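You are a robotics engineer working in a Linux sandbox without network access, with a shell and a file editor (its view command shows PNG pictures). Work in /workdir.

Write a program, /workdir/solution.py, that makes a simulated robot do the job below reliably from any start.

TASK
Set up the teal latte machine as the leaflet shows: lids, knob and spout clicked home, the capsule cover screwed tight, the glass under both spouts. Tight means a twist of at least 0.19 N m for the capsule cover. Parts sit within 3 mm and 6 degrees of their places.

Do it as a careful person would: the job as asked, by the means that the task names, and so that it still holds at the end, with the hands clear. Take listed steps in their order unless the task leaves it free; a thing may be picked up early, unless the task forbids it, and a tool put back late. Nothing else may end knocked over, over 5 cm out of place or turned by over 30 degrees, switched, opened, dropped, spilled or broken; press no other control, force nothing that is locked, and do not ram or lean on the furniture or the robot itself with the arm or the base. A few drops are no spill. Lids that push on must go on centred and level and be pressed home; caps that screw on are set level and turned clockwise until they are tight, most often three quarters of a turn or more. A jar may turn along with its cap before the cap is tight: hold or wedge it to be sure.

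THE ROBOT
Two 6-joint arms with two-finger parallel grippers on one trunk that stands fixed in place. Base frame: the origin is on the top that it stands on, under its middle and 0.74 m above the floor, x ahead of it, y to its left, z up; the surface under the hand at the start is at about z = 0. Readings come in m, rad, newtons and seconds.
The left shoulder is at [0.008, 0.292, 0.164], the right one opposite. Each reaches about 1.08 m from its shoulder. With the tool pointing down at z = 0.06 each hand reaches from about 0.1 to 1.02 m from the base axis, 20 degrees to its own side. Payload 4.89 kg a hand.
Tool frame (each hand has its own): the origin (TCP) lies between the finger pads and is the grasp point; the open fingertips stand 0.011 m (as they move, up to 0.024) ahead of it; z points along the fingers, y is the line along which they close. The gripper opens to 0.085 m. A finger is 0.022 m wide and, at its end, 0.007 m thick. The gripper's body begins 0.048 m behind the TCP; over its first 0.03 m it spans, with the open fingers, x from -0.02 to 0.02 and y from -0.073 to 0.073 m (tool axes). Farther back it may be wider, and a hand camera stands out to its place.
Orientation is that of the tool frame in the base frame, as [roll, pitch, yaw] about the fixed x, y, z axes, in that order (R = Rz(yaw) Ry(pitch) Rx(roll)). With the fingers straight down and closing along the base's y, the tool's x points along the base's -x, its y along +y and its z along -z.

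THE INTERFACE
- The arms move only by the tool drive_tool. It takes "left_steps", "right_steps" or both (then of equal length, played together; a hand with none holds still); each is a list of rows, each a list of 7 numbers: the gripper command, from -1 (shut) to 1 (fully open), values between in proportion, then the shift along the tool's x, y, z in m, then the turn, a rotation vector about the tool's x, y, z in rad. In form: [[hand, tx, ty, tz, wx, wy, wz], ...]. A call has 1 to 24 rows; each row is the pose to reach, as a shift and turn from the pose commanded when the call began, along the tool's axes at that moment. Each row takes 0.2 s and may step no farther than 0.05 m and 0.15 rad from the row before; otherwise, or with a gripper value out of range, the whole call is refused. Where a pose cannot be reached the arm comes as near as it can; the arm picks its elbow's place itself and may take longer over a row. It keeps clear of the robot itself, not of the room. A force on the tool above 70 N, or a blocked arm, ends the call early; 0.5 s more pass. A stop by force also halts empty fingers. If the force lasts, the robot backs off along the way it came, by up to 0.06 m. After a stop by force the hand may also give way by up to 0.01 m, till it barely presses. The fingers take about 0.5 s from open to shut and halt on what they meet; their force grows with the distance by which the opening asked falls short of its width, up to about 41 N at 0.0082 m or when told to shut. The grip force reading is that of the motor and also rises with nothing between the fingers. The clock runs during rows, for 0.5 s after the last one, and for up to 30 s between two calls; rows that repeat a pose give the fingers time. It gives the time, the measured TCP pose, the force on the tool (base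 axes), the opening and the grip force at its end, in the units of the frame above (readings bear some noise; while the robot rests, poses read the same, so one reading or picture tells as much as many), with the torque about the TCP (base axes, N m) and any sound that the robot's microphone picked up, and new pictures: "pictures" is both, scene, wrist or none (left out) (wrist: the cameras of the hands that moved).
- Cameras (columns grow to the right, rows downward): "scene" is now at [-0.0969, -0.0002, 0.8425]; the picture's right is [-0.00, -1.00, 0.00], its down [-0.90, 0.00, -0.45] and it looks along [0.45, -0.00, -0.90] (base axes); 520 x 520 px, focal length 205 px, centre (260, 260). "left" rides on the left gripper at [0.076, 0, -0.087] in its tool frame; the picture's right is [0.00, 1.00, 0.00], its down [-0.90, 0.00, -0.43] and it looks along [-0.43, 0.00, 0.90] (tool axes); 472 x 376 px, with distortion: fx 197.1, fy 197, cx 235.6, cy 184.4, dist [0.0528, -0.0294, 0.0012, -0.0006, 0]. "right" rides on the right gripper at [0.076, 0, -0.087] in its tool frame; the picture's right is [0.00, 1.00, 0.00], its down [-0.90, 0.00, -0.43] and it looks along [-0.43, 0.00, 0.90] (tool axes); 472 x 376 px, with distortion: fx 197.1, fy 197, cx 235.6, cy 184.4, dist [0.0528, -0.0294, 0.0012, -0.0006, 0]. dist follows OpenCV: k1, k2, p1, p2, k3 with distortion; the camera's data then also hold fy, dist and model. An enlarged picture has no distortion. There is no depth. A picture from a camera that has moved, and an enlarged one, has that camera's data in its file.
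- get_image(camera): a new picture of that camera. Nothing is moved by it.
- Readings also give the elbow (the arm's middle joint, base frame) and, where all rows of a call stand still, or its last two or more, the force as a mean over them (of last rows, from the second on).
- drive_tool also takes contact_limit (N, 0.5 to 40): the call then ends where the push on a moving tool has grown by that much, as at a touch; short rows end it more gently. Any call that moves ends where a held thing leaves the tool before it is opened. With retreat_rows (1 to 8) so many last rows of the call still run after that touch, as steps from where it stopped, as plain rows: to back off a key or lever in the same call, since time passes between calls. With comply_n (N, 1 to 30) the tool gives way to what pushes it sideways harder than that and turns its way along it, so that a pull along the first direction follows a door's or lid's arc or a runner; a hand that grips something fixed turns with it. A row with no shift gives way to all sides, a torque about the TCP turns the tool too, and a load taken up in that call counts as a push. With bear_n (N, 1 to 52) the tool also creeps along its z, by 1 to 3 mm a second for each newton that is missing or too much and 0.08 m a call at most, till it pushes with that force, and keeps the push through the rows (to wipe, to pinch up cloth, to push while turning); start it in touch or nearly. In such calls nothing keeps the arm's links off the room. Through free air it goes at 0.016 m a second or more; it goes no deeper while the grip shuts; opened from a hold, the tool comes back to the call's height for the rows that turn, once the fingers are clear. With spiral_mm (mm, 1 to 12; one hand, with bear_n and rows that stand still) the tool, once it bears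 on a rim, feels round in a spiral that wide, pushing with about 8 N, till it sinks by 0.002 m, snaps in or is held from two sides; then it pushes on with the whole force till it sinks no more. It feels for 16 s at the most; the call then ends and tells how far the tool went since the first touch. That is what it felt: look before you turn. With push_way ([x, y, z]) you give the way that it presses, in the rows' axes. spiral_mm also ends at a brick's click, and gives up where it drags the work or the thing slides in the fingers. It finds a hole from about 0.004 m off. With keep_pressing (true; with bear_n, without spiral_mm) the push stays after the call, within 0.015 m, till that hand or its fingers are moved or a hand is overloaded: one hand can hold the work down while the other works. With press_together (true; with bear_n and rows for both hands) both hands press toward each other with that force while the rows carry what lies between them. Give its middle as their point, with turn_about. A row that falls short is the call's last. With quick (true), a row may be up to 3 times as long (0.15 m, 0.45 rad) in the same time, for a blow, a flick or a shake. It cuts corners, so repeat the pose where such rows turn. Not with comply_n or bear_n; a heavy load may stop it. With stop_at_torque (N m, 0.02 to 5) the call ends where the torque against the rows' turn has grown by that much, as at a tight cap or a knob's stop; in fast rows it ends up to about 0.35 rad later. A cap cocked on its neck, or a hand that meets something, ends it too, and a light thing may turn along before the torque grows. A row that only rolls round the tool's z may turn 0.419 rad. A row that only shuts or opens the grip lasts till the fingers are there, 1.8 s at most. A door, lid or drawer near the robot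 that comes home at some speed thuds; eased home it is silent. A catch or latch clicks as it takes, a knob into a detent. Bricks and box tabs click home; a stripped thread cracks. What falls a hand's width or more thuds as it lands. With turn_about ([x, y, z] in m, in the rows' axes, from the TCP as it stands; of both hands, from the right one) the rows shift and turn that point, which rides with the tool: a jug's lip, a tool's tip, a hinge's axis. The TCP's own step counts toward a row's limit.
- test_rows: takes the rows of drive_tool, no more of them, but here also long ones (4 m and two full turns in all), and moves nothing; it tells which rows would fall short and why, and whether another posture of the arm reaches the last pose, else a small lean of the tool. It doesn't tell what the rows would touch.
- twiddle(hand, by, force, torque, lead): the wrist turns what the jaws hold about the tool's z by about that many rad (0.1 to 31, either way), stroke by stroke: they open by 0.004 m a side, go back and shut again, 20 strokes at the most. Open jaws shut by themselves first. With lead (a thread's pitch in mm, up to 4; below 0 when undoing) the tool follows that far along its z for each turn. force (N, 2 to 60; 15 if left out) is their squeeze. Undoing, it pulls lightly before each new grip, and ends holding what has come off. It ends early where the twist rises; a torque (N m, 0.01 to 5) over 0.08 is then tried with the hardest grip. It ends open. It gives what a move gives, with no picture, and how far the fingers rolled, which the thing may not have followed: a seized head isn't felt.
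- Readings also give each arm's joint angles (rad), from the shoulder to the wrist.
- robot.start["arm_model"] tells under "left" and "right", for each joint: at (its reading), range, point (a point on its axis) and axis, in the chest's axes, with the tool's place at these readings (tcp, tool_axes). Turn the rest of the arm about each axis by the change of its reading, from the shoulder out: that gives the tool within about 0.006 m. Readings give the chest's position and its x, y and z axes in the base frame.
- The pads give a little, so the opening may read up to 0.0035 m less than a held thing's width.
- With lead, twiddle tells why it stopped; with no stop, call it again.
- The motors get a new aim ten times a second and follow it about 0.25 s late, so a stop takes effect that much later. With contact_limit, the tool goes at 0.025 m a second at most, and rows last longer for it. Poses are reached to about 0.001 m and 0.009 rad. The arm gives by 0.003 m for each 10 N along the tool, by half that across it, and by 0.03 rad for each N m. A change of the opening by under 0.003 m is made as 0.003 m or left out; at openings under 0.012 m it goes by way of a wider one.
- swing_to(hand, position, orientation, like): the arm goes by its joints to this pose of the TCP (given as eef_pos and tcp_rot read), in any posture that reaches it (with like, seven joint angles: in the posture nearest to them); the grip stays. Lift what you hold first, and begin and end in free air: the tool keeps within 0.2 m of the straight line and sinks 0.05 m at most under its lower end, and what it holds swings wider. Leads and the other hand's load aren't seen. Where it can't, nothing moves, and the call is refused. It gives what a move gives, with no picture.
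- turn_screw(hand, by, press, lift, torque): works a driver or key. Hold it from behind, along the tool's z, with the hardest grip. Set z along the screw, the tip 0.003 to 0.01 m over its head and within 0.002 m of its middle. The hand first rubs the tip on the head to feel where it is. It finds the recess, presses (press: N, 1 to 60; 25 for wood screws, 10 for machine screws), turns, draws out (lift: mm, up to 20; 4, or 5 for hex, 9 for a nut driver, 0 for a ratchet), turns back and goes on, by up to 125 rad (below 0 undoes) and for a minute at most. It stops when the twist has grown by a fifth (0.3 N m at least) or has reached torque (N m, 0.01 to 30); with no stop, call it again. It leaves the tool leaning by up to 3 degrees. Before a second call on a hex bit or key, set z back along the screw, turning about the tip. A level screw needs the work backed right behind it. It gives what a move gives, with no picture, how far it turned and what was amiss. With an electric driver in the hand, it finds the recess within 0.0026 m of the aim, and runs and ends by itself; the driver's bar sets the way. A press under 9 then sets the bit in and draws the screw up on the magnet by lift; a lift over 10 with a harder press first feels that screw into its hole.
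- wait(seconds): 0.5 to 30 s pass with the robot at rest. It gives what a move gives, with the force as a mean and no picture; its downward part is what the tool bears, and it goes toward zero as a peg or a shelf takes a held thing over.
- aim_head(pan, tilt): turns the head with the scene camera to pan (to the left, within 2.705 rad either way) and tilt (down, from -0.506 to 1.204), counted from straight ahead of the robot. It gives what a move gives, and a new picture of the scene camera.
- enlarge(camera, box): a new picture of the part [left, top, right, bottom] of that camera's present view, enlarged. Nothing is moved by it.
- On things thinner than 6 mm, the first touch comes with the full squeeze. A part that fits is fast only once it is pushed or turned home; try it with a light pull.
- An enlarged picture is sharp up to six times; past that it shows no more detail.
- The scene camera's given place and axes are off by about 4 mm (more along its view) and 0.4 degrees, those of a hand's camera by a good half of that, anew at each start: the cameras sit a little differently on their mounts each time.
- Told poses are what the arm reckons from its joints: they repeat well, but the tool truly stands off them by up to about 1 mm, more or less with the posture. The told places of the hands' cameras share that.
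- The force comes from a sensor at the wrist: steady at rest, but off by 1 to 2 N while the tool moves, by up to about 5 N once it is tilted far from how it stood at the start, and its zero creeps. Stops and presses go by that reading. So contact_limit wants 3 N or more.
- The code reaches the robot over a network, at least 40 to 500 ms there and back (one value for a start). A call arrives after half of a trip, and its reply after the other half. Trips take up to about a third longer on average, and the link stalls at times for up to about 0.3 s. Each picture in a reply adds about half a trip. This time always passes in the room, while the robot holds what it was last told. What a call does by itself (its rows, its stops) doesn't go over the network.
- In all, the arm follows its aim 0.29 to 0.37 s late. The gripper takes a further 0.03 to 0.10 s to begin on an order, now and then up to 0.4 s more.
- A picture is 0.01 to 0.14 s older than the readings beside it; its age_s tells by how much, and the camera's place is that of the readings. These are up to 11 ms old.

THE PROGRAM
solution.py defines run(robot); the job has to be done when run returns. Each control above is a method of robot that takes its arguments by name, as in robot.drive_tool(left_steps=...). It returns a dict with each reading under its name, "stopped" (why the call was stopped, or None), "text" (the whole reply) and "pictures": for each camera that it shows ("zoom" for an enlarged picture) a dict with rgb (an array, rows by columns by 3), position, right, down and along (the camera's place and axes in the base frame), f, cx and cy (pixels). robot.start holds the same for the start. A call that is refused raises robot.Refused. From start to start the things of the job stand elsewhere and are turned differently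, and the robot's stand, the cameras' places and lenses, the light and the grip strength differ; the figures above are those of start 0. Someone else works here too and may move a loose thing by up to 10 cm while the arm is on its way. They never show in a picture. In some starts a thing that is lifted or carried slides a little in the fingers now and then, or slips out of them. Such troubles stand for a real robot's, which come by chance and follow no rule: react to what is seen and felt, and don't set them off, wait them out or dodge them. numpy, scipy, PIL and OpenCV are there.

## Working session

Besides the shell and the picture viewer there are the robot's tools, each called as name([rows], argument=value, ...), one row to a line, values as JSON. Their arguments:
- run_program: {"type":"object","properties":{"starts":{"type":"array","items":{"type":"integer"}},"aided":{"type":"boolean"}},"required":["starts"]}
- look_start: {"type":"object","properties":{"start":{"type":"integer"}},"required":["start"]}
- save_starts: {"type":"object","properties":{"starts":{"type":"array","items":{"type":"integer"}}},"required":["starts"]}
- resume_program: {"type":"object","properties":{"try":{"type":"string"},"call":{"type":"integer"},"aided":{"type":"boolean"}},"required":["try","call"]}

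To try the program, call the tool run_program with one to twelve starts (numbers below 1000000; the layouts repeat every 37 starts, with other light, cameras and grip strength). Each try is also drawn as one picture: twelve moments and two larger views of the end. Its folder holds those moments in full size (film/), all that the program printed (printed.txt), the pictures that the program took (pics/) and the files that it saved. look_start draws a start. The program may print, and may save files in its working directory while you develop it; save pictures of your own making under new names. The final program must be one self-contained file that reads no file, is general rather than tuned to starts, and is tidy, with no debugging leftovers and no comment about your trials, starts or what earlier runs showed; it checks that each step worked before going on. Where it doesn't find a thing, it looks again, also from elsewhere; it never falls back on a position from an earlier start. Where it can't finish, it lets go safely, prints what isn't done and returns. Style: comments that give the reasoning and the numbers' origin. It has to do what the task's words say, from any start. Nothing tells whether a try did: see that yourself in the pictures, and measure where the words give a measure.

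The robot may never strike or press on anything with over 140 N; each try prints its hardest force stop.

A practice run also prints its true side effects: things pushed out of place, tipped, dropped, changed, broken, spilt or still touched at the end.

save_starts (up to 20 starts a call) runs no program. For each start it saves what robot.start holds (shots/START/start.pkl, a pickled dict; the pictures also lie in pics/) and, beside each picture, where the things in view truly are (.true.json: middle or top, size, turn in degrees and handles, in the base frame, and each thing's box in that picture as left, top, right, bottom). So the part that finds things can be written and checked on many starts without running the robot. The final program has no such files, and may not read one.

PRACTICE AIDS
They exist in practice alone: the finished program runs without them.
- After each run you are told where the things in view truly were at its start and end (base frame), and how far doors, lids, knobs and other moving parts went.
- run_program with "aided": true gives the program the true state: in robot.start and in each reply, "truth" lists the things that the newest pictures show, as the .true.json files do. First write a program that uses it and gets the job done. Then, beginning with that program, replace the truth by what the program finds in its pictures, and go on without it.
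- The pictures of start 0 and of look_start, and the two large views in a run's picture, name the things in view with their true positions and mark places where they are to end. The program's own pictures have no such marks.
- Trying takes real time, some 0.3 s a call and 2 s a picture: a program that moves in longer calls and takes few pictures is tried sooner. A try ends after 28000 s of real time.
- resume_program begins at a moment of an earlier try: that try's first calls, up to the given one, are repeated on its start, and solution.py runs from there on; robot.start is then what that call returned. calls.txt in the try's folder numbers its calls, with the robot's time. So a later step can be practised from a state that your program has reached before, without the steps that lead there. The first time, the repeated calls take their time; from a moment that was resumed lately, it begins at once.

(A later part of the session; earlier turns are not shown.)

```bash
cd /workdir && cat src/g_cell.py src/h_plan.py
```

```text
# -------------------------------------------------------------- the robot

class Trouble(Exception):
    """A step has not worked; the text tells what was seen or felt."""


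class Hand(Arm):
    """An arm with its latest readings, its camera, and what it holds: (part, its pose in the tool)."""

    def __init__(self, side, start):
        super().__init__(start['arm_model'][side]['point'][0])
        self.side = side
        self.opening = .085
        self.load = None
        self.read(start)
        self.camera = Camera(side, start['pictures'][side], self.pose)

    def read(self, reply):
        self.pose = shift(*reply[self.side + '_eef_pos'])
        self.pose[:3, :3] = Rotation.from_euler('xyz', reply[self.side + '_tcp_rot']).as_matrix()
        self.joints = np.delete(reply[self.side + '_joint angles'], 2)
        self.width = float(np.clip(reply[self.side + '_gripper_width'], 0, .085))
        self.force = np.array(reply[self.side + '_contact_force'], float)

    @property
    def load_pose(self):
        return self.pose @ self.load[1]

    def carrying_to(self, pose):
        """The tool pose that brings the load to this pose."""
        return pose @ inv(self.load[1])


class Camera:
    """A camera's whole view, and how it rides on its carrier."""

    def __init__(self, name, picture, carrier):
        self.name = name
        self.mount = np.zeros(6)
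        told = shift(*picture['position'])
        told[:3, :3] = Rotation.from_matrix(np.transpose([picture[k] for k in ('right', 'down', 'along')])).as_matrix()
        self.whole = View(picture, told, self.mount)
        self.on_carrier = inv(carrier) @ told

    def box_around(self, points, carrier, margin):
        """The part of the view that shows these points, with a margin (m) round them."""
        in_camera = apply(inv(carrier @ self.on_carrier), points)
        pixels, size = self.whole.pixels(in_camera), self.whole.size
        pad = margin * self.whole.f / max(in_camera[:, 2].min(), .05)
        low, high = np.clip(pixels.min(0) - pad, 0, size), np.clip(pixels.max(0) + pad, 0, size)
        # Enlarging by more than six shows no more detail.
        span = size * np.clip(((high - low) / size).max(), 1 / 6, 1)
        corner = np.clip((low + high - span) / 2, 0, size - span)
        return [int(round(edge)) for edge in (*corner, *(corner + span))]


def eased(length):
    """Stops from 0 to 1 along a way that is this many full steps long, slower at both ends.

    The last stop comes twice: the arm lags by a third of a second, and readings are wanted at rest.
    """
    speeds = [min(1., .35 * (k + 1)) for k in range(int(length / 2) + 3)]
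    count = next(n for n in range(1, len(speeds) + 1) if 2 * sum(speeds[:n]) >= length)
    steps = np.array(speeds[:count] + speeds[count - 1::-1] + [0])
    return np.cumsum(steps) / steps.sum()


class Cell:
    """The robot, and where the things are thought to be."""

    def __init__(self, robot):
        self.robot = robot
        self.hands = [Hand('left', robot.start), Hand('right', robot.start)]
        self.scene = Camera('scene', robot.start['pictures']['scene'], np.eye(4))
        self.places = {BENCH: np.eye(4), MAST: np.eye(4)}

    def call(self, control, **arguments):
        try:
            reply = getattr(self.robot, control)(**arguments)
        except self.robot.Refused as refusal:
            raise Trouble(f'{control} was refused: {refusal}') from refusal
        for hand in self.hands:
            if hand.side + '_eef_pos' in reply:
                hand.read(reply)
        return reply

    def other(self, hand):
        return self.hands[hand is self.hands[0]]

    def space(self, hand):
        return Space(hand, self.places, self.other(hand), self.other(hand).joints)

    def drive(self, hand, poses, **options):
        """Play these tool poses as rows. Gives the last reply, at the first stop at the latest."""
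        origin = hand.pose
        for first in range(0, len(poses), 24):
            steps = [inv(origin) @ pose for pose in poses[first:first + 24]]
            rows = [[hand.opening / .0425 - 1, *map(float, step[:3, 3]), *map(float, rotvec(step))] for step in steps]
            reply = self.call('drive_tool', **{hand.side + '_steps': rows}, **options)
            # Shut on a load, the fingers stand some 8 mm wider than they are asked to.
            if hand.load and hand.width < hand.opening + MM:
                part, hand.load = hand.load[0], None
                raise Trouble(f'the {part.name} has slipped out of the fingers')
            if reply['stopped']:
                break
            origin = origin @ steps[-1]
        return reply

    def line(self, hand, goal, step=.02, **options):
        """Go straight to the goal, by at most this step (m) a row."""
        way = inv(hand.pose) @ goal
        length = max(norm(way[:3, 3]) / step, norm(rotvec(way)) / .1)
        return self.drive(hand, [between(hand.pose, goal, share) for share in eased(length)], **options)

    def go(self, hand, goal, step=.02, **options):
        """Go straight to the goal, where nothing should be in the way."""
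        reply = self.line(hand, goal, step, **options)
        if reply['stopped']:
            raise Trouble(f'the {hand.side} hand was stopped: {reply["stopped"]}')

    def settle(self, hand, goal, point=(0, 0, 0), within=.2 * MM):
        """Work off what the joints' play leaves between the goal and this point of the tool."""
        for _ in range(4):
            if norm((apply(goal, point) - apply(hand.pose, point))[:2]) < within:
                break
            self.go(hand, goal)

    def jaws(self, hand, opening):
        hand.opening = float(np.clip(opening, 0, .085))
        self.drive(hand, [hand.pose] * 2)

    def travel(self, hand, goal):
        """Go to this tool pose, or to these joint angles, by a way that is clear of everything."""
        joints = goal if goal.ndim == 1 else hand.solve(goal)[0]
        if np.abs(joints - hand.joints).max() < .01:
            return
        way = self.space(hand).route(hand.joints, joints, hand.width, hand.load) if np.isfinite(joints).all() else None
        if way is None:
            raise Trouble(f'no free way for the {hand.side} hand')
        poses = hand.links(way)[0]
        # Rows may step 0.05 m and 0.15 rad; a load is carried more gently.
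        lengths = [max(norm(b[:3, 3] - a[:3, 3]) / (.03 if hand.load else .04), norm(rotvec(inv(a) @ b)) / .125)
                   for a, b in zip(poses, poses[1:])]
        along = np.r_[0, np.cumsum(lengths)]
        stops = eased(along[-1]) * along[-1]
        rows = hand.links(np.transpose([np.interp(stops, along, q) for q in way.T]))[0]
        reply = self.drive(hand, rows)
        if reply['stopped']:
            raise Trouble(f'the {hand.side} hand was stopped: {reply["stopped"]}')
        if norm(hand.pose[:3, 3] - poses[-1, :3, 3]) > .01:
            raise Trouble(f'the {hand.side} hand fell short of its goal')

    def screens(self):
        """All that may hide an edge from a camera: shapes with their poses, and the balls of the arms."""
        shapes = [(thing.shape, pose) for thing, pose in self.places.items() if thing not in (BENCH, ROOM)]
        for hand in self.hands:
            shapes.append((hand_shape(round(hand.width, 3)), hand.pose))
            if hand.load:
                shapes.append((hand.load[0].shape, hand.load_pose))
        return shapes, np.vstack([np.c_[hand.links(hand.joints)[1][0], hand.RADII] for hand in self.hands])

    def look(self, hand, points=None, margin=.012):
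        """A picture by this hand's camera (None: the scene camera), enlarged to these points."""
        camera, carrier = (hand.camera, hand.pose) if hand else (self.scene, np.eye(4))
        if points is None:
            picture = self.call('get_image', camera=camera.name)['pictures'][camera.name]
        else:
            box = camera.box_around(points, carrier, margin)
            picture = self.call('enlarge', camera=camera.name, box=box)['pictures']['zoom']
        return View(picture, carrier @ camera.on_carrier, camera.mount, *self.screens())


# --------------------------------------------------------------- planning

# tool: the grip, in the part's frame. goal: the part's pose at the end. rest: the idle arm's joints.
Plan = namedtuple('Plan', 'cost hand rest tool width goal')

# Room between each finger and a part, on the way to it and from it.
PLAY = 6 * MM
# The tray is let into its bay this far out, so that the fingers stay in front of the machine.
TRAY_OUT = 24 * MM
# An idle arm holds its hand high: (pan in degrees towards the middle, lift, elbow).
RESTS = np.array([(pan * DEG, lift, elbow, lift + elbow, math.pi / 2, 0) for pan, lift, elbow in
                  ((0, -.15, 1.35), (0, -.65, 1.55), (-25, -.15, 1.35), (20, -.15, 1.2), (25, -.65, 1.55),
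                   (45, -.1, 1.), (45, -.4, 1.1), (60, -.05, .75), (60, -.35, .9), (75, 0, .6), (75, -.25, .7))])


def opened(width):
    return min(.085, width + 2 * PLAY)


def chain(corners, count):
    """Poses along the straight lines between these."""
    return [corners[0]] + [between(a, b, k / count) for a, b in zip(corners, corners[1:]) for k in range(1, count + 1)]


def hover(part, pose, tool):
    """The tool above its grip on a part, with the fingertips 35 mm higher than the part."""
    tool = pose @ tool
    return raised(tool, pose[2, 3] + part.height + .035 - apply(tool, (0, 0, fingertip(.085)))[2])


def backed(tool):
    """The tool drawn back so far that its fingers are clear of what they held."""
    return tool @ shift(z=-.05)


def without(places, *things):
    return {thing: pose for thing, pose in places.items() if thing not in things}


def on_bench(pose):
    return pose[2, 3] < 3 * MM


class Planner(Cell):
    """Works out which hand takes a part, how, and what has to make way first."""

    def __init__(self, robot):
        super().__init__(robot)
        self.seated = []

    def loose(self, places):
        return {part: places[part] for part in PARTS if part in places and part not in self.seated + list(IN_BLOCK)}

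    def seat_of(self, part, host=None):
        """Where the hand lets go of a part, by its host's place or by this pose of the host."""
        seat = (self.places[part.host] if host is None else host) @ part.seat
        return seat @ shift(y=-TRAY_OUT) if part is TRAY else seat

    def way_in(self, part, goal):
        """A part's poses on its way to a goal: where it is looked at, just before it enters, and there."""
        def off(front, height):
            return shift(*self.places[MACHINE][:3, :3] @ (0, -front, height)) @ goal

        if on_bench(goal):
            return [off(0, .04), off(0, 4 * MM), goal]
        if part is GLASS:
            # It slides in from the front: the milk spout passes only 5 mm over its rim.
            return [off(.08, 2.5 * MM), off(0, 2.5 * MM), goal]
        # The hand is too tall to lift the grid straight over the tray, under the machine's head.
        return [off(.02 * (part is GRID), part.depth + .035), off(0, part.depth + 3 * MM), goal]

    def tray_push(self, hand, places):
        """The shut fingers' poses above the tray's front, before it, and where it is home; or None."""
        machine, fingers = self.places[MACHINE], hand_balls(0)[0]
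        ways = []
        for lean, spin in itertools.product((12, 22), (0, 45, -45, 90, -90)):
            tool = tool_at((3 * MM, 0, .018), 90 * DEG, lean * DEG, 0) @ turn(z=spin * DEG)
            middles = apply(tool, fingers[:, :3])
            foremost = (middles[:, 1] + fingers[:, 3])[middles[:, 2] < .032].max()
            ways.append([machine @ shift(0, -.084 - foremost - front, height) @ tool
                         for front, height in ((TRAY_OUT + 6 * MM, .05), (TRAY_OUT + 6 * MM, 0), (0, 0))])
        space = Space(hand, without(places, TRAY), self.other(hand), None)
        gaps = space.line_gaps([chain(way, 3) for way in ways], 0)
        return ways[gaps.argmax()] if gaps.max() > 3 * MM else None

    def rests(self, hand):
        """The postures in which this arm may idle, its present one first."""
        rests = RESTS[Space(hand, self.places, self.other(hand), None).gaps(RESTS, .085) > .012]
        return sorted(rests, key=lambda rest: np.abs(rest - hand.joints).max() > .05) or [hand.joints]

    def options(self, part, places, line):
        """For each hand and each grip that has room along line(tool): the cost, the part's turn, and the line."""
        out = {}
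        for hand in self.hands:
            space = Space(hand, without(places, part), self.other(hand), None)
            for index, grip in enumerate(part.grips):
                lines = [line(spin @ grip.tool) for spin in part.turns]
                gaps = space.line_gaps(lines, opened(grip.width))
                pan, _, elbow, _, _, roll = hand.solve([poses[-1] for poses in lines]).T
                strain = .15 * np.abs(roll) + 3 * np.maximum(np.abs(elbow - 1.7) - .7, 0) + 1.5 * np.maximum(pan - .8, 0)
                costs = np.where(gaps > 2.5 * MM, .02 / np.maximum(gaps, 1e-4) + strain, np.inf)
                best = costs.argmin()
                if np.isfinite(costs[best]):
                    out[hand, index] = costs[best], part.turns[best], lines[best]
        return out

    def takes(self, part, places):
        pose = places[part]
        return self.options(part, places, lambda tool: chain([hover(part, pose, tool), pose @ tool], 3))

    def puts(self, part, goal, places):
        way = chain(self.way_in(part, goal), 3)
        hulls = np.array([apply(pose, part.shape.hull) for pose in way])
        if clearance(hulls, self.loose(without(places, part))).min() < 4 * MM:
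            return {}
        out = self.options(part, places, lambda tool: [pose @ tool for pose in way] + [backed(goal @ tool)])
        if on_bench(goal):
            return out
        # The cover is turned about the tool's axis, and a push across that axis bends the wrist.
        steepest = 0 if part is COVER else 15 if part.catch and part not in IN_BLOCK else 90
        hands = [hand for hand in self.hands if part is not TRAY or self.tray_push(hand, places)]
        return {(hand, index): option for (hand, index), option in out.items()
                if hand in hands and part.grips[index].tilt <= steepest}

    def plan(self, part, goal):
        """The best way to take a part from its place to the goal; or None."""
        takes, puts = self.takes(part, self.places), self.puts(part, goal, self.places)
        beside = {hand: [(rest, Space(hand, {}, self.other(hand), rest)) for rest in self.rests(self.other(hand))]
                  for hand in self.hands}
        plans = []
        for hand, index in filter(puts.get, takes):
            grip, take, put = part.grips[index], takes[hand, index], puts[hand, index]
            joints = hand.solve(take[2] + put[2])
            clear = ((order, rest) for order, (rest, space) in enumerate(beside[hand])
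                     if space.gaps(joints, .085).min() > 5 * MM)
            plans += [Plan(take[0] + put[0] + grip.cost + .3 * order, hand, rest, take[1] @ grip.tool, grip.width,
                           goal @ put[1] @ inv(take[1])) for order, rest in itertools.islice(clear, 2)]
        for plan in sorted(plans, key=lambda plan: plan.cost)[:8]:
            hand = plan.hand
            above, entry = hand.solve([hover(part, self.places[part], plan.tool),
                                       self.way_in(part, plan.goal)[0] @ plan.tool])
            there, back = (Space(hand, places, self.other(hand), plan.rest)
                           for places in (self.places, without(self.places, part)))
            if (there.route(hand.joints, above, .085) is not None
                    and back.route(above, entry, plan.width, (part, inv(plan.tool))) is not None):
                return plan
        return None

    def spots(self, part):
        """Poses on the bench where a part may wait, the roomiest and nearest first."""
        here = self.places[part]
        others = without(self.places, part, BENCH)
        points = np.array([(x, y, .01) for x in np.arange(.1, .53, .02) for y in np.arange(-.44, .47, .02)])
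        room = clearance(points, others) - part.radius
        for hand in self.hands:
            # The shoulder sweeps 0.22 m round the arm's foot.
            room = np.minimum(room, np.hypot(*(points - hand.base * hand.mirror)[:, :2].T) - .2 - part.radius / 2)
        # The lane in front of the bay stays free for the tray, the grid and the glass.
        u, v = apply(inv(self.places[MACHINE]), points)[:, :2].T
        room = np.minimum(room, np.maximum(np.abs(u) - .06, -v - .17) - part.radius)
        away = np.hypot(*(points - here[:3, 3])[:, :2].T)
        merit = np.minimum(room, .07) - .04 * away
        for _ in range(5):
            best = points[merit.argmax()]
            if room[merit.argmax()] < .015:
                return
            for yaw in (0, 90, 45, -45) if part.period and len(part.turns) < 3 else (0,):
                yield standing(*best[:2], yaw_of(self.places[MACHINE]) + yaw * DEG)
            merit[np.hypot(*(points - best)[:, :2].T) < .07] = -1

    def aside(self, part, helps):
        """A plan that sets a loose part down on a free spot where it helps; or None."""
        if self.takes(part, self.places):
            for spot in self.spots(part):
                plan = helps({**self.places, part: spot}) and self.plan(part, spot)
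                if plan:
                    return plan
        return None

    def detour(self, part, goal):
        """(part, plan) for a move to a free spot that brings this part nearer to its goal.

        The part itself may wait there, turned for a better grip, or what stands in its way.
        """
        def direct(places):
            return bool(self.takes(part, places).keys() & self.puts(part, goal, places).keys())

        def by_a_spot(places):
            return bool(self.takes(part, places) and self.puts(part, goal, places))

        loose = self.loose(without(self.places, part))
        if part not in IN_BLOCK and by_a_spot(self.places):
            plan = self.aside(part, direct)
            if plan:
                return part, plan
        # What is in the way shows when the loose parts are put back, the farthest first, on a bare bench.
        places, blocking = without(self.places, *loose), []
        works = direct if direct(places) else by_a_spot
        ends = np.array([self.places[part][:2, 3], goal[:2, 3]])
        nearest = sorted(loose, key=lambda other: np.hypot(*(ends - loose[other][:2, 3]).T).min())
        for other in nearest[::-1] if works(places) else ():
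            if works({**places, other: loose[other]}):
                places[other] = loose[other]
            else:
                blocking.insert(0, other)
        # If those are hemmed in themselves, their neighbours go first.
        for other in blocking + [other for other in nearest[:4] if blocking and other not in blocking]:
            plan = self.aside(other, lambda after: works({**places, other: after[other]}))
            if plan:
                return other, plan
        return None, None
```

```bash
cd /workdir && cat src/i_job.py dev/names.py dev/log.py dev/aided.py tools/dv.py tools/build.py
```

```text
# ---------------------------------------------------------------- the job

# How far a thing may be from where it is thought to be: shift (m) and turn (rad), in its own axes.
ON_BENCH = np.array([4 * MM, 4 * MM, .7 * MM, .15 * DEG, .15 * DEG, 3 * DEG])
STUCK = np.array([3 * MM, 3 * MM, .7 * MM, 1.5 * DEG, 1.5 * DEG, 3 * DEG])
IN_SEAT = np.array([1.5 * MM, 1.5 * MM, .7 * MM, .15 * DEG, .15 * DEG, .7 * DEG])
AT_MOUTH = np.array([1 * MM, 1 * MM, .05 * MM, .01 * DEG, .01 * DEG, .2 * DEG])
LET_GO = np.array([2 * MM, 2 * MM, 1.5 * MM, 1.5 * DEG, 1.5 * DEG, 2 * DEG])
# Between the pads, in level axes with y from pad to pad: a load slides down rather than across.
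IN_HAND = np.array([.5 * MM, 1 * MM, 3 * MM, .5 * DEG, 1.2 * DEG, .7 * DEG])
# A shape that lies right has 0.6 to 0.9 of its edges met, one that lies wrong less than half.
SEEN = .5
# Where a part lands on its seat's rim, it is tried here (m), in steps smaller than the tightest fit.
PECKS = [(0, 0), (0, 0)] + [(r * MM * math.cos(a), r * MM * math.sin(a)) for r, count in ((.8, 6), (1.6, 10), (2.4, 14))
                            for a in np.arange(count) * 2 * math.pi / count]


class Job(Planner):

    # --- getting to know the bench

    def eye_at(self, hand, point, distance, heading, slant):
        """The tool pose from which the hand's camera looks at this point, this far off the vertical.

        The point is put 15 degrees above the picture's middle, where the fingers don't hide it.
        """
        sight = unit(hand.camera.on_carrier[:3, :3] @ (0, -math.tan(15 * DEG), 1))
        tool = turn(z=heading) @ turn(y=math.pi - slant + math.asin(-sight[0]))
        return shift(*point) @ tool @ shift(*-(hand.camera.on_carrier[:3, 3] + distance * sight))

    def go_and_see(self, hand, point, distance=.36, headings=range(0, 360, 45), slants=(10, 25, 40)):
        """Bring the hand's camera to the nearest free place from which it sees this point."""
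        tools = np.array([self.eye_at(hand, point, distance, heading * DEG, slant * DEG)
                          for slant in slants for heading in headings])
        joints = hand.solve(tools)
        free = self.space(hand).gaps(joints, .085, hand.load) > .025
        costs = np.abs(joints - hand.joints) @ (1, 1, 1, .5, .5, .3) + 3 * np.repeat(slants, len(headings)) * DEG
        for index in np.argsort(costs):
            eye = (tools[index] @ hand.camera.on_carrier)[:3, 3]
            sight = np.linspace(eye, point, 12)[1:-1]
            arm = hand.links(joints[index])[1][0]
            if free[index] and ball_gaps(sight, np.zeros(10), arm, hand.RADII) > .02:
                self.travel(hand, joints[index])
                return True
        return False

    def calibrate(self, hand):
        """Find how the hand's camera really sits, from views of the machine from three sides."""
        machine = self.places[MACHINE]
        side = -hand.mirror[1]
        views = []
        for heading, slant in ((0, 25), (-80, 20), (80, 15)):
            self.travel(hand, self.eye_at(hand, apply(machine, (0, 0, .06)), .33,
                                          yaw_of(machine) + (90 + side * heading) * DEG, slant * DEG))
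            self.overviews.append(self.look(hand))
            views.append(self.look(hand, apply(machine, MACHINE.shape.hull)))
        terms = [(view, MACHINE.shape, lambda x, view=view: inv(view.told @ nudge(x[6:])) @ machine @ nudge(x[:6]))
                 for view in views]
        spread = np.r_[5 * MM, 5 * MM, .3 * MM, .03 * DEG, .03 * DEG, 1 * DEG, [3.5 * MM] * 3, [.25 * DEG] * 3]
        x, met, _ = fit(terms, np.r_[np.zeros(6), hand.camera.mount], spread, (8, 6, 4, 3, 2, 1.2, .8, .8))
        if met < .4:
            raise Trouble(f'the {hand.side} camera does not show the machine where it was found')
        hand.camera.mount[:] = x[6:]
        self.places[MACHINE] = machine @ nudge(x[:6])

    # --- measuring

    def measure(self, hand, part):
        """Put a loose part's place right by a close look, or give it up if it isn't there."""
        pose = self.places[part]
        view = self.look(hand, apply(pose, part.shape.hull))
        self.places[part], met = refit([view], part.shape, pose, ON_BENCH if on_bench(pose) else STUCK)
        if met < SEEN:
            del self.places[part]
            raise Trouble(f'the {part.name} is not where it was')

    def measure_load(self, hand):
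        """See how the load sits in the fingers. Gives how far it has slid down since the last look."""
        part, pose = hand.load[0], hand.load_pose
        view = self.look(hand, np.vstack([apply(raised(pose, -drop), part.shape.hull) for drop in (0, .012)]))
        pads = shift(*apply(hand.pose, (0, 0, fingertip(hand.width) - 7 * MM)))
        pads = pads @ turn(z=math.atan2(-hand.pose[0, 1], hand.pose[1, 1]))
        fits = [refit([view], part.shape, raised(pose, -drop), IN_HAND, (2.5, 1.5, 1, .8, .8), pads)
                for drop in np.arange(0, .025, .003)]
        found, met = max(fits, key=lambda result: result[1])
        if met < SEEN:
            raise Trouble(f'the {part.name} does not sit in the fingers as it was taken')
        hand.load = part, inv(hand.pose) @ found
        return pose[2, 3] - found[2, 3]

    def measure_seat(self, hand, part):
        """The seat as this camera sees it from here.

        The load is measured from the same place, so the errors of camera and arm cancel out.
        """
        host = self.places[part.host]
        reach = max(part.radius + .015, .045)
        mouth = apply(host @ part.seat, [(x, y, part.depth) for x in (-reach, reach) for y in (-reach, reach)])
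        view = self.look(hand, mouth, 0)
        found, met = refit([view], part.host.shape, host, IN_SEAT)
        if met < .4:
            raise Trouble(f'the {part.host.name} does not show where it was')
        close, met = refit([view], part.socket, found, AT_MOUTH, (1.2, .8, .8))
        return self.seat_of(part, close if met > SEEN else found)

    # --- taking

    def take(self, part, plan):
        hand = plan.hand
        self.travel(self.other(hand), plan.rest)
        self.travel(hand, hover(part, self.places[part], plan.tool))
        self.jaws(hand, opened(plan.width))
        self.measure(hand, part)
        self.go(hand, hover(part, self.places[part], plan.tool))
        self.go(hand, self.places[part] @ plan.tool, contact_limit=5)
        # Someone may have moved it meanwhile, so the last look comes just before the fingers shut.
        self.measure(hand, part)
        self.settle(hand, self.places[part] @ plan.tool, within=.4 * MM)
        # The capsule is thin and gets half the squeeze.
        self.jaws(hand, plan.width - (4 * MM if part is CAPSULE else 10 * MM))
        if not (hand.opening + MM < hand.width < plan.width + 2 * MM):
            self.jaws(hand, opened(plan.width))
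            del self.places[part]
            raise Trouble(f'the fingers did not meet the {part.name}')
        pose = self.places.pop(part)
        hand.load = part, inv(hand.pose) @ pose
        self.go(hand, hover(part, pose, plan.tool), .012)
        self.measure_load(hand)

    # --- placing

    def put(self, part, plan):
        hand, goal = plan.hand, plan.goal
        self.travel(hand, hand.carrying_to(self.way_in(part, goal)[0]))
        self.measure_load(hand)
        if not on_bench(goal):
            goal = self.measure_seat(hand, part) @ turn(z=yaw_of(inv(self.seat_of(part)) @ goal))
        self.insert(hand, part, goal)
        if on_bench(goal):
            self.let_go(hand)
            return
        if part is COVER:
            self.screw(hand, goal)
        elif part.catch:
            self.press(hand, part, goal)
        self.let_go(hand)
        if part is TRAY:
            self.slide_tray(hand)
            goal = shift(*self.places[MACHINE][:3, 1] * TRAY_OUT) @ goal
        self.check(hand, part, goal)

    def insert(self, hand, part, goal):
        """Lower the load till it lies in its seat, or on its catch. Where it meets the rim, try beside."""
        def short():
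            return hand.load_pose[2, 3] - goal[2, 3]

        catch = 0 if on_bench(goal) else part.catch
        for offset in PECKS:
            _, entry, there = self.way_in(part, shift(*offset) @ goal)
            self.go(hand, hand.carrying_to(entry), 8 * MM, contact_limit=5)
            self.settle(hand, hand.carrying_to(entry), hand.load[1][:3, 3])
            self.line(hand, hand.carrying_to(raised(there, -3 * MM)), 1.5 * MM, contact_limit=4)
            if short() > catch + 2 * MM:
                self.measure_load(hand)
            if short() < catch + 2 * MM:
                return
            self.go(hand, raised(hand.pose, entry[2, 3] - hand.load_pose[2, 3]), 5 * MM)
        raise Trouble(f'the {part.name} does not go into its seat')

    def press(self, hand, part, goal):
        """Push the load down till it clicks. The arm gives 0.3 mm a newton, so each step adds 7 to 10 N."""
        start, free, pushed = hand.pose, hand.force[2], 0
        clicked = False
        while not clicked and hand.force[2] - free < 48 and pushed < .03:
            reply = self.drive(hand, [raised(hand.pose, -k * MM) for k in (1, 2, 3, 3, 3)])
            pushed += 3 * MM
            clicked = 'snap' in reply['text']
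            if reply['stopped']:
                pushed = start[2, 3] - hand.pose[2, 3]
                break
        self.go(hand, raised(hand.pose, pushed - (start[2, 3] - hand.pose[2, 3])), 4 * MM)
        if not clicked:
            raise Trouble(f'the {part.name} did not click home')

    def screw(self, hand, goal):
        """Turn the cover till it is tight: 0.3 N m, half as much again as is asked for."""
        for _ in range(4):
            reply = self.call('twiddle', hand=hand.side, by=6.3, force=25, torque=.3, lead=2)
            if 'torque asked' in reply['text']:
                return
        raise Trouble('the capsule cover does not come tight')

    def let_go(self, hand):
        part = hand.load[0]
        self.places[part], hand.load = hand.load_pose, None
        self.jaws(hand, opened(hand.width + MM))
        self.go(hand, backed(hand.pose), .012)

    def slide_tray(self, hand):
        above, before, home = self.tray_push(hand, self.places)
        self.jaws(hand, 0)
        self.travel(hand, above)
        self.go(hand, before, contact_limit=5)
        self.line(hand, between(before, home, 1.12), 2.5 * MM, contact_limit=5)
        self.go(hand, between(hand.pose, before, .3))
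        self.go(hand, raised(hand.pose, .06))

    def check(self, hand, part, goal):
        """See that a part has stayed in its seat."""
        self.places[part] = goal
        self.jaws(hand, .085 if part is TRAY else hand.opening)
        view = self.look(hand, apply(goal, part.shape.hull))
        # The cover's handle may have come to point anywhere.
        spins = part.turns[:12] if part is COVER else [np.eye(4)]
        found, met = max((refit([view], part.shape, goal @ spin, LET_GO) for spin in spins), key=lambda result: result[1])
        if met < .4 or norm(found[:3, 3] - goal[:3, 3]) > 3.5 * MM or lean_of(found) > 4 * DEG:
            del self.places[part]
            raise Trouble(f'the {part.name} does not sit in its place')
        seat = self.places[part.host] @ part.seat
        self.places[part] = seat @ turn(z=yaw_of(inv(seat) @ found) if part is COVER or not part.period
                                        else round(yaw_of(inv(seat) @ found) / part.period) * part.period)
        self.seated.append(part)

    # --- the whole job

    def back_off(self):
        """Bring a hand that is among things out into free air."""
        for hand in self.hands:
            space = self.space(hand)
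            if space.gaps(hand.joints, hand.width, hand.load)[0] < .015 or hand.pose[2, 3] < .12:
                front = -self.places[MACHINE][:3, 1]
                ways = [chain([hand.pose, shift(*way) @ hand.pose], 5)[1:]
                        for way in (.07 * UP, -.07 * hand.pose[:3, 2], .07 * front + 2 * MM * UP)]
                best = max(ways, key=lambda way: space.gaps(hand.solve(way), hand.width, hand.load).sum())
                self.line(hand, best[-1], .01, contact_limit=10)

    def install(self, part):
        moved = plan = None
        for _ in range(10):
            try:
                if not (plan and plan.hand.load):
                    self.find_missing()
                    moved, plan = part, self.plan(part, self.seat_of(part))
                    if not plan:
                        moved, plan = self.detour(part, self.seat_of(part))
                    if not plan:
                        break
                    self.take(moved, plan)
                self.put(moved, plan)
                if part in self.seated:
                    return
            except Trouble as trouble:
                print(f'{trouble}.')
                self.back_off()
        raise Trouble(f'the {part.name} could not be fitted')

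    def work(self):
        self.survey()
        for part in PARTS:
            self.install(part)
        for hand in self.hands:
            self.travel(hand, self.rests(hand)[0])
TRUE_NAMES={'teal latte machine':MACHINE,'small drip tray':TRAY,'drip grid':GRID,'tall water tank':TANK,'water tank lid':TANK_LID,'purple coffee capsule':CAPSULE,'capsule cover':COVER,'short milk container':CONTAINER,'frothing lid':FROTHING_LID,'suction tube':TUBE,'froth knob':KNOB,'milk spout':SPOUT,'latte glass':GLASS,'drying block':BLOCK,'leaflet':LEAFLET}
def true_places(truth):
    out={}
    for t in truth:
        th=TRUE_NAMES.get(t['name'])
        if th is None: continue
        z=0 if th in (LEAFLET,MACHINE,BLOCK) else t['foot_top_z'][0]
        P=standing(*t['centre'][:2],t['yaw']*DEG,z)
        if th is SPOUT: P=P@shift(.024)@turn(y=-t['tilt']*DEG)
        out[th]=P
    if BLOCK not in out and TUBE in out:
        out[BLOCK]=out[TUBE]@inv(IN_BLOCK[TUBE]); out[BLOCK][2,3]=0
    if LEAFLET in out: out[ROOM]=out[LEAFLET]
    return out

import pickle, traceback, os
from PIL import Image as _Image
np.set_printoptions(precision=2,suppress=True,linewidth=200)
DEV={'truth':{},'n':0,'log':[],'job':None,'fits':[]}
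os.makedirs('fits',exist_ok=True)
SHAPES={id(t.shape):t for t in TRUE_NAMES.values()}
SOCKETS={id(p.socket):p for p in PARTS}
_call=Cell.call
def _logged(self,control,**a):
    DEV['job']=self; DEV['n']+=1
    r=_call(self,control,**a)
    for t in r.get('truth') or []:
        o=DEV['truth'].get(t['name']); DEV['truth'][t['name']]=t
        th=TRUE_NAMES.get(t['name'])
        if o and th in self.places and norm(np.subtract(o['centre'],t['centre']))>.004 and norm(np.subtract(t['centre'][:2],self.places[th][:2,3]))>.03 and th is not SPOUT: print(f"    #{DEV['n']} TRUTH MOVED {t['name']} {o['centre']} -> {t['centre']} tilt {t.get('tilt')}")
    extra=[l for l in r['text'].split('\n') if l and not l.startswith(('left_','right_','time','chest','head pan','left:','right:','zoom','scene','left joints allow','right joints allow'))]
    h=[x for x in self.hands if x.side+'_steps' in a or a.get('hand')==x.side]
    if h and (r['stopped'] or extra or control!='drive_tool' or DEV.get('all')):
        h=h[0]; txt=' | '.join(extra).replace('the force on the tool changed by as much as was asked; the commanded pose now lies on the row\'s line, as far along as the tool got','TOUCH')
        print(f"    #{DEV['n']} t={r['time']:.0f} {control} {h.side} p={h.pose[:3,3]*1e3} F={h.force} M={np.array(r[h.side+'_moment'])} w={h.width*1e3:.1f} ff={r[h.side+'_finger_force']}", txt[:330])
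    for k,p in r['pictures'].items():
        DEV['log'].append(dict(p,n=DEV['n'],kind=k,cam=a.get('camera'),truth=dict(DEV['truth']),seen=[t['name'] for t in r.get('truth') or []],stage=DEV.get('stage'),
            places={t.name:P.copy() for t,P in self.places.items()},seated=[t.name for t in self.seated],
            hands={x.side:dict(pose=x.pose.copy(),joints=x.joints.copy(),width=x.width,mount=x.camera.mount.copy(),on_carrier=x.camera.on_carrier,load=x.load and (x.load[0].name,x.load[1].copy())) for x in self.hands}))
        DEV['log'][-1]['rgb']=cv2.imencode('.png',p['rgb'])[1]
    return r
Cell.call=_logged
_refit=refit
def refit(views,shape,pose,spread,*a,**k):
    new,met=_refit(views,shape,pose,spread,*a,**k)
    DEV['fits'].append((views[-1],shape,pose,new,met))
    return new,met
def _flush():
    F=DEV['fits']; DEV['fits']=[]
    for key in dict.fromkeys(id(f[1]) for f in F):
        G=[f for f in F if id(f[1])==key]; v,shape,_,new,met=max(G,key=lambda f:f[4]); pose=G[0][2]
        thing=SHAPES.get(key) or SOCKETS[key].host; name=thing.name+('' if key in SHAPES else ' socket')
        d=inv(pose)@new; tr=true_places(DEV['truth'].values()).get(thing)
        print(f"    #{DEV['n']} fit {name} met {met:.2f} moved {(new[:3,3]-pose[:3,3])*1e3} {rotvec(d)/DEG}", '' if tr is None else f"vs truth {(new[:3,3]-tr[:3,3])*1e3} {wrap(yaw_of(new)-yaw_of(tr),thing.period or 1e-9)/DEG:.1f}")
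        im=v.rgb.copy()
        for p in v.edges(shape,inv(v.pose)@new)[1]: cv2.circle(im,tuple(np.round(p*8).astype(int)),6,(255,0,0),-1,cv2.LINE_AA,3)
        cv2.putText(im,f"{DEV['n']} {name} {met:.2f}",(3,14),0,.5,(255,255,0),1,cv2.LINE_AA)
        _Image.fromarray(im).save(f"fits/{DEV['n']:04d}_{name.replace(' ','_')}.jpg",quality=88)
def _wrap(name,announce,flush=False,after=None):
    f=getattr(Job,name,None)
    if f is None: return
    def g(self,*a,**k):
        d=[x.name if isinstance(x,Thing) else x.side if isinstance(x,Hand) else f"[{x.hand.side} cost {x.cost:.1f} tilt {math.asin(np.clip(x.tool[2,0],-1,1))/-DEG:.0f} w {x.width*1e3:.0f}{' BENCH' if on_bench(x.goal) else ''}]" if isinstance(x,Plan) else '' for x in a]
        if announce: print(f"#{DEV['n']} == {name}",*d)
        old=DEV.get('stage'); DEV['stage']=name; was=DEV.get('all')
        if name in ('press',): DEV['all']=True
        if flush: DEV['fits']=[]
        try: return f(self,*a,**k)
        finally:
            DEV['stage']=old; DEV['all']=was
            if flush: _flush()
            if after: after(self,*a)
    setattr(Job,name,g)
def _short(self,hand,part,goal):
    if hand.load: print(f"    {part.name}: load - goal {(hand.load_pose[:3,3]-goal[:3,3])*1e3} F={hand.force}")
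for _n in ('take','put','calibrate','slide_tray','screw','back_off','detour'): _wrap(_n,True)
for _n in ('measure','measure_load','measure_seat','check'): _wrap(_n,False,True)
for _n in ('insert','press'): _wrap(_n,False,after=_short)
def dev_save():
    pickle.dump(DEV['log'],open('log.pkl','wb'))

def _tiles(self):
    for x,y in itertools.product((.15,.45),(-.34,.02,.38)): self.look(None,np.array([(x+a,y+b,0) for a in (-.17,.17) for b in (-.19,.19)]),0)
def _survey(self):
    DEV['stage']='survey'
    for t in self.robot.start['truth']: DEV['truth'][t['name']]=t
    self.overviews=[]
    self.places.update(true_places(DEV['truth'].values()))
    self.look(None); _tiles(self)
    self.look(None,np.array([(x,y,z) for x,z in ((.2,0),(.72,.38)) for y in (-.3,.32)]),0)
    for hand in self.hands:
        self.travel(self.other(hand),self.rests(self.other(hand))[0])
        self.calibrate(hand)
        print('mount',hand.camera.mount[:3]*1e3,hand.camera.mount[3:]/DEG,'machine',self.places[MACHINE][:3,3]*1e3,yaw_of(self.places[MACHINE])/DEG)
        s=-hand.mirror[1]
        for x,y in ((.16,.13),(.38,.35 if s>0 else .3)):
            c=np.array([x,s*y,0])
            if not self.go_and_see(hand,c): print('no vantage',c); continue
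            self.look(hand)
            self.look(hand,c+[(a,b,0) for a in (-.17,.17) for b in (-.17,.17)],0)
            for u,v in itertools.product((-.1,.1),repeat=2): self.look(hand,c+[(u+a,v+b,0) for a in (-.11,.11) for b in (-.11,.11)],0)
        self.places.update({k:v for k,v in true_places(DEV['truth'].values()).items() if k is not MACHINE})
    self.travel(hand,self.rests(hand)[0]); _tiles(self)
    self.places.update({k:v for k,v in true_places(DEV['truth'].values()).items() if k is not MACHINE})
    print('missing',[p.name for p in PARTS if p not in self.places])
Job.survey=_survey
def _find_missing(self):
    for p in PARTS:
        if p not in self.places:
            for h in self.hands: self.look(h)
            self.look(None)
            t=[t for n,t in DEV['truth'].items() if TRUE_NAMES.get(n) is p][0]; print('   find',{k:v for k,v in t.items() if k!='box'})
            self.places[p]=true_places(DEV['truth'].values())[p]
            if t.get('tilt',0)>10: raise SystemError('tipped')
Job.find_missing=_find_missing
def run(robot):
    try: Job(robot).work()
    except Exception: print(traceback.format_exc())
    dev_save()
import sys,pickle,glob,os
sys.path.insert(0,'/workdir/tools')
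for _f in sorted(glob.glob('/workdir/src/*.py')):
    exec(compile(open(_f).read(),_f,'exec'))
from mont import mont
from PIL import Image
np.set_printoptions(precision=2,suppress=True,linewidth=170)
def draw(view,items,scale=1,label='',reach=None):
    im=cv2.resize(view.rgb,None,fx=scale,fy=scale,interpolation=cv2.INTER_CUBIC).copy()
    for shape,seen in items:
        s,px,n,d,w=view.edges(shape,seen)
        for p in px:
            cv2.circle(im,tuple(np.round(((p+.5)*scale-.5)*8).astype(int)),6,(255,0,0),-1,cv2.LINE_AA,3)
    cv2.putText(im,label,(3,12),0,.42,(255,255,0),1,cv2.LINE_AA)
    return Image.fromarray(im)
exec(open('/workdir/dev/names.py').read())
BY_NAME={t.name:t for t in PARTS+[MACHINE,BLOCK,LEAFLET,ROOM,BENCH,MAST]}
def load_log(run):
    L=pickle.load(open(glob.glob(f'/workdir/runs/{run}*/log.pkl')[0],'rb'))
    for p in L: p['rgb']=cv2.imdecode(p['rgb'],cv2.IMREAD_UNCHANGED)
    return L
class Fake:
    def __init__(s,i=0): s.start=pickle.load(open(f'/workdir/shots/{i}/start.pkl','rb'))
def job_at(p,start=0):
    j=Job(Fake(start)); j.places={BY_NAME[k]:v for k,v in p['places'].items()}
    for h in j.hands:
        d=p['hands'][h.side]; h.pose=d['pose']; h.joints=d['joints']; h.width=d['width']; h.camera.mount[:]=d['mount']; h.camera.on_carrier=d.get('on_carrier',h.camera.on_carrier); h.load=d['load'] and (BY_NAME[d['load'][0]],d['load'][1])
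    j.seated=[BY_NAME[n] for n in p.get('seated',[])]
    return j
def view_of(p,j=None):
    j=j or job_at(p); h=[h for h in j.hands if h.side==p['cam']]; h=h[0] if h else None
    if h: told=h.pose@h.camera.on_carrier
    else: told=Camera('scene',p,np.eye(4)).whole.told
    return j,h,View(p,told,h.camera.mount if h else np.zeros(6),*j.screens())
import sys,glob
parts=sorted(glob.glob('/workdir/src/*.py'))+['/workdir/dev/%s.py'%n for n in sys.argv[1:]]
open('/workdir/solution.py','w').write(''.join(open(p).read() for p in parts))
compile(open('/workdir/solution.py').read(),'solution.py','exec')
print('built',sum(1 for _ in open('/workdir/solution.py')),'lines')
```

```bash
cd /workdir && sed -n 130,400p runs/008_start9/printed.txt | cut -c1-230
```

```text
    #319 t=640 drive_tool right p=[ 373.7 -176.9  162.6] F=[-1.  -0.5  7.1] M=[ 0.03 -0.13 -0.01] w=27.6 ff=36.2 
    #320 t=642 drive_tool right p=[ 373.6 -177.4  162.4] F=[-0.6  0.5 13.9] M=[ 0.04 -0.2  -0.02] w=27.6 ff=36.3 
    #321 t=644 drive_tool right p=[ 373.9 -177.2  161. ] F=[-3.2  1.  19.1] M=[ 0.08 -0.2  -0.01] w=27.6 ff=36.5 heard: snap
    #322 t=646 drive_tool right p=[ 373.7 -177.6  161.3] F=[0.1 1.5 2.4] M=[ 0.19 -0.26  0.  ] w=27.6 ff=36.5 
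    froth knob: load - goal [-0.14 -0.01 -0.2 ] F=[0.1 1.5 2.4]
    #326 fit froth knob met 0.91 moved [-0.29  0.65  0.26] [-0.23  0.23  0.01] vs truth [-0.7  -0.03  0.76] 0.0
#326 == take milk spout [left cost 2.9 tilt 0 w 16]
    #330 fit milk spout met 0.91 moved [-0.64 -2.09  0.15] [-0.06  0.4  -0.09] vs truth [-0.64 -2.09  0.15] -0.1
    #333 fit milk spout met 0.90 moved [ 0.16 -0.35 -0.08] [0.05 0.18 0.31] vs truth [-0.48 -2.44  0.08] 0.2
    #339 fit milk spout met 0.88 moved [-0.3   0.17  0.04] [-0.02  0.24  0.24] vs truth [-0.98 -2.09  0.94] -0.5
#339 == put milk spout [left cost 2.9 tilt 0 w 16]
    #341 fit milk spout met 0.88 moved [-0.01  0.12  0.  ] [ 0.02  0.33 -0.01] vs truth [ 0.15 -1.41 -2.72] -0.3
    #342 fit frothing lid met 0.89 moved [-0.32  0.2  -0.28] [-0.01 -0.01 -0.1 ] vs truth [-0.39  0.67  0.32] -0.1
    #342 fit frothing lid socket met 0.92 moved [ 0.18 -0.01 -0.  ] [-0.  0. -0.] vs truth [-0.22  0.67  0.32] -0.1
    #348 t=694 drive_tool left p=[ 363.1 -133.4  167. ] F=[ 0.6 -0.7  1. ] M=[0.11 0.07 0.03] w=16.0 ff=34.7 stopped in row 7 (left hand): TOUCH
    #349 fit milk spout met 0.87 moved [ 0.03 -0.01 -0.16] [-0.01  0.27  0.  ] vs truth [-0.02 -1.75 -2.78] -0.3
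    #356 t=707 drive_tool left p=[ 363.2 -133.5  167.2] F=[ 0.3 -0.4  0.9] M=[0.07 0.01 0.04] w=16.0 ff=33.9 stopped in row 8 (left hand): TOUCH
    #357 fit milk spout met 0.87 moved [ 0.02  0.01 -0.11] [-0.01  0.28  0.04] vs truth [ 0.11 -1.18 -1.69] -0.3
    #364 t=720 drive_tool left p=[ 364.  -133.5  167.3] F=[ 0.9 -0.1  0.8] M=[0.03 0.07 0.04] w=16.0 ff=34.2 stopped in row 9 (left hand): TOUCH
    #365 fit milk spout met 0.88 moved [-0.02  0.   -0.16] [-0.01  0.26  0.04] vs truth [ 0.08 -1.22 -1.75] 0.1
    #372 t=733 drive_tool left p=[ 363.2 -133.   167.3] F=[ 0.4 -0.3  1. ] M=[0.05 0.02 0.02] w=16.0 ff=34.1 stopped in row 8 (left hand): TOUCH
    #373 fit milk spout met 0.88 moved [0.05 0.06 0.04] [-0.02  0.2   0.06] vs truth [ 0.05 -1.74 -1.7 ] 0.2
    #380 t=746 drive_tool left p=[ 362.3 -133.1  167.2] F=[-0.2 -0.6  1.3] M=[ 0.09 -0.07  0.04] w=16.0 ff=33.9 stopped in row 8 (left hand): TOUCH
    #381 fit milk spout met 0.87 moved [-0.02 -0.02 -0.15] [-0.02  0.18 -0.02] vs truth [-0.79 -1.93 -1.95] -0.1
    #388 t=760 drive_tool left p=[ 362.5 -132.7  167.3] F=[ 0.4 -0.3  1.2] M=[0.04 0.02 0.03] w=16.0 ff=34.5 stopped in row 8 (left hand): TOUCH
    #389 fit milk spout met 0.88 moved [-0.   -0.03 -0.12] [-0.02  0.14  0.  ] vs truth [-0.6  -1.84 -1.96] -0.0
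    #392 t=766 drive_tool left p=[ 362.6 -133.8  166.3] F=[ 0.2 -0.4  0.2] M=[0.08 0.   0.02] w=16.0 ff=34.0 stopped in row 9 (left hand): TOUCH
    #393 fit milk spout met 0.88 moved [-0.   -0.05 -0.11] [-0.02  0.08  0.01] vs truth [-0.27 -2.38 -1.05] -0.1
    #400 t=780 drive_tool left p=[ 363.3 -133.4  166.3] F=[-0.1 -0.3  1. ] M=[0.07 0.   0.03] w=16.0 ff=34.7 stopped in row 10 (left hand): TOUCH
    #401 fit milk spout met 0.88 moved [0.01 0.03 0.05] [-0.01  0.05  0.06] vs truth [-0.56 -1.96 -1.  ] -0.5
    #408 t=793 drive_tool left p=[ 363.6 -133.3  166.5] F=[-0.3 -0.5  1.3] M=[0.04 0.   0.03] w=16.0 ff=34.3 stopped in row 9 (left hand): TOUCH
    #409 fit milk spout met 0.88 moved [ 0.02  0.02 -0.03] [0.   0.06 0.03] vs truth [-0.28 -1.64 -1.84] -0.1
    #416 t=806 drive_tool left p=[ 364.5 -132.   167.5] F=[-0.4  0.2  1. ] M=[ 0.   -0.07  0.04] w=16.0 ff=34.0 stopped in row 7 (left hand): TOUCH
    #417 fit milk spout met 0.88 moved [-0.01 -0.06 -0.16] [0.   0.08 0.  ] vs truth [-0.39 -2.4  -1.  ] -0.1
    #424 t=819 drive_tool left p=[ 363.3 -131.8  167.3] F=[-0.6 -0.2  1.2] M=[ 0.02 -0.12  0.04] w=16.0 ff=34.2 stopped in row 8 (left hand): TOUCH
    #425 fit milk spout met 0.88 moved [0.01 0.02 0.05] [-0.    0.03  0.01] vs truth [-0.66 -2.54 -1.14] -0.1
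    #432 t=832 drive_tool left p=[ 362.6 -131.4  167.3] F=[ 0.5 -0.7  1.2] M=[0.12 0.04 0.02] w=16.0 ff=34.3 stopped in row 8 (left hand): TOUCH
    #433 fit milk spout met 0.88 moved [0.   0.03 0.  ] [-0.    0.04  0.01] vs truth [-0.6  -1.83 -1.15] -0.1
    #440 t=845 drive_tool left p=[ 361.5 -131.6  167.4] F=[ 0.2 -0.6  1.2] M=[ 0.06 -0.01  0.02] w=16.0 ff=34.4 stopped in row 8 (left hand): TOUCH
    #441 fit milk spout met 0.88 moved [-0.02 -0.01  0.04] [-0.02 -0.01 -0.01] vs truth [-0.32 -2.36 -1.  ] -0.1
    #448 t=858 drive_tool left p=[ 361.6 -133.3  166.3] F=[-0.1 -0.7  0.7] M=[ 0.03 -0.1   0.03] w=16.0 ff=33.9 stopped in row 9 (left hand): TOUCH
    #449 fit milk spout met 0.88 moved [ 0.   -0.09 -0.14] [-0.02 -0.    0.03] vs truth [-0.58 -2.07 -1.24] -0.1
    milk spout: load - goal [-0.85 -1.15 -2.38] F=[ 0.2 -0.6  1.5]
    #457 t=875 drive_tool left p=[ 362.  -134.2  156.2] F=[-0.1 -0.1  7.5] M=[ 0.11 -0.01  0.03] w=16.0 ff=34.6 
    #458 t=877 drive_tool left p=[ 362.2 -134.2  156.2] F=[-1.7  1.8 14.4] M=[0.18 0.   0.05] w=16.0 ff=34.2 
    #459 t=879 drive_tool left p=[ 362.1 -134.2  155.1] F=[-1.6  1.8 18.5] M=[0.29 0.03 0.03] w=16.0 ff=34.8 heard: snap
    #460 t=881 drive_tool left p=[ 362.  -134.1  155.3] F=[ 0.3 -0.1  3.4] M=[ 0.18 -0.05  0.03] w=16.0 ff=34.7 
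    milk spout: load - goal [-0.61 -1.19 -3.59] F=[ 0.3 -0.1  3.4]
    #464 fit milk spout met 0.84 moved [-0.52  0.22 -0.52] [ 0.31 -0.09  0.13] vs truth [-0.64 -0.08 -0.19] 0.0
#464 == take glass [left cost 2.4 tilt -60 w 52]
    #469 fit glass met 0.52 moved [0.52 0.52 1.45] [-0.04  0.01 -0.05] vs truth [0.52 0.52 1.45] -0.0
    #472 fit glass met 0.60 moved [0.02 0.07 0.3 ] [-0.02 -0.02 -0.32] vs truth [0.54 0.59 1.75] 0.0
    #479 fit glass met 0.57 moved [-0.42 -0.45 -0.02] [-0.14 -0.03 -0.01] vs truth [-0.88 -0.27  1.83] 0.0
#479 == put glass [left cost 2.4 tilt -60 w 52]
    #483 fit glass met 0.15 moved [ -0.05   0.04 -18.93] [-0.12  0.01 -0.01] vs truth [ -2.81   1.6  -23.35] -0.0
the glass does not sit in the fingers as it was taken.
#483 == back_off
#484 == put glass [left cost 2.4 tilt -60 w 52]
    #486 fit glass met 0.15 moved [ -0.1   -0.15 -24.2 ] [-0.02  0.01 -0.01] vs truth [ -2.36   1.   -28.43] -0.0
the glass does not sit in the fingers as it was taken.
#486 == back_off
#487 == put glass [left cost 2.4 tilt -60 w 52]
    #489 fit glass met 0.15 moved [ -0.08   0.26 -19.86] [-0.04  0.   -0.01] vs truth [ -2.79   1.82 -24.15] -0.0
the glass does not sit in the fingers as it was taken.
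#489 == back_off
#490 == put glass [left cost 2.4 tilt -60 w 52]
    #492 fit glass met 0.16 moved [ -0.16   0.13 -19.46] [-0.02  0.   -0.  ] vs truth [ -3.45   1.5  -23.21] -0.0
the glass does not sit in the fingers as it was taken.
#492 == back_off
#493 == put glass [left cost 2.4 tilt -60 w 52]
    #495 fit glass met 0.15 moved [ -0.08   0.01 -19.03] [-0.11  0.01 -0.01] vs truth [ -2.7    0.97 -23.31] -0.0
the glass does not sit in the fingers as it was taken.
#495 == back_off
#496 == put glass [left cost 2.4 tilt -60 w 52]
    #498 fit glass met 0.14 moved [ 0.    0.26 -2.48] [ 0.23 -0.03  0.01] vs truth [-3.02  1.62 -6.55] 0.0
the glass does not sit in the fingers as it was taken.
#498 == back_off
#499 == put glass [left cost 2.4 tilt -60 w 52]
    #501 fit glass met 0.15 moved [ -0.2    0.13 -19.94] [ 0.03  0.   -0.01] vs truth [ -3.24   1.   -23.95] 0.0
the glass does not sit in the fingers as it was taken.
#501 == back_off
#502 == put glass [left cost 2.4 tilt -60 w 52]
    #504 fit glass met 0.16 moved [ -0.     0.14 -21.53] [-0.02  0.    0.  ] vs truth [ -3.44   1.41 -25.43] 0.0
the glass does not sit in the fingers as it was taken.
#504 == back_off
#505 == put glass [left cost 2.4 tilt -60 w 52]
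    #507 fit glass met 0.15 moved [ -0.21   0.1  -19.31] [-0.   -0.01 -0.  ] vs truth [ -2.8    1.32 -23.89] -0.0
the glass does not sit in the fingers as it was taken.
#507 == back_off
#508 == put glass [left cost 2.4 tilt -60 w 52]
    #510 fit glass met 0.16 moved [ -0.04   0.13 -21.04] [ 0.1  -0.04  0.  ] vs truth [ -2.32   1.28 -27.11] -0.0
the glass does not sit in the fingers as it was taken.
#510 == back_off
Traceback (most recent call last):
  File "solution.py", line 1587, in run
    try: Job(robot).work()
         ~~~~~~~~~~~~~~~^^
  File "solution.py", line 1468, in work
    self.install(part)
    ~~~~~~~~~~~~^^^^^^
  File "solution.py", line 1463, in install
    raise Trouble(f'the {part.name} could not be fitted')
<run_path>.Trouble: the glass could not be fitted
```

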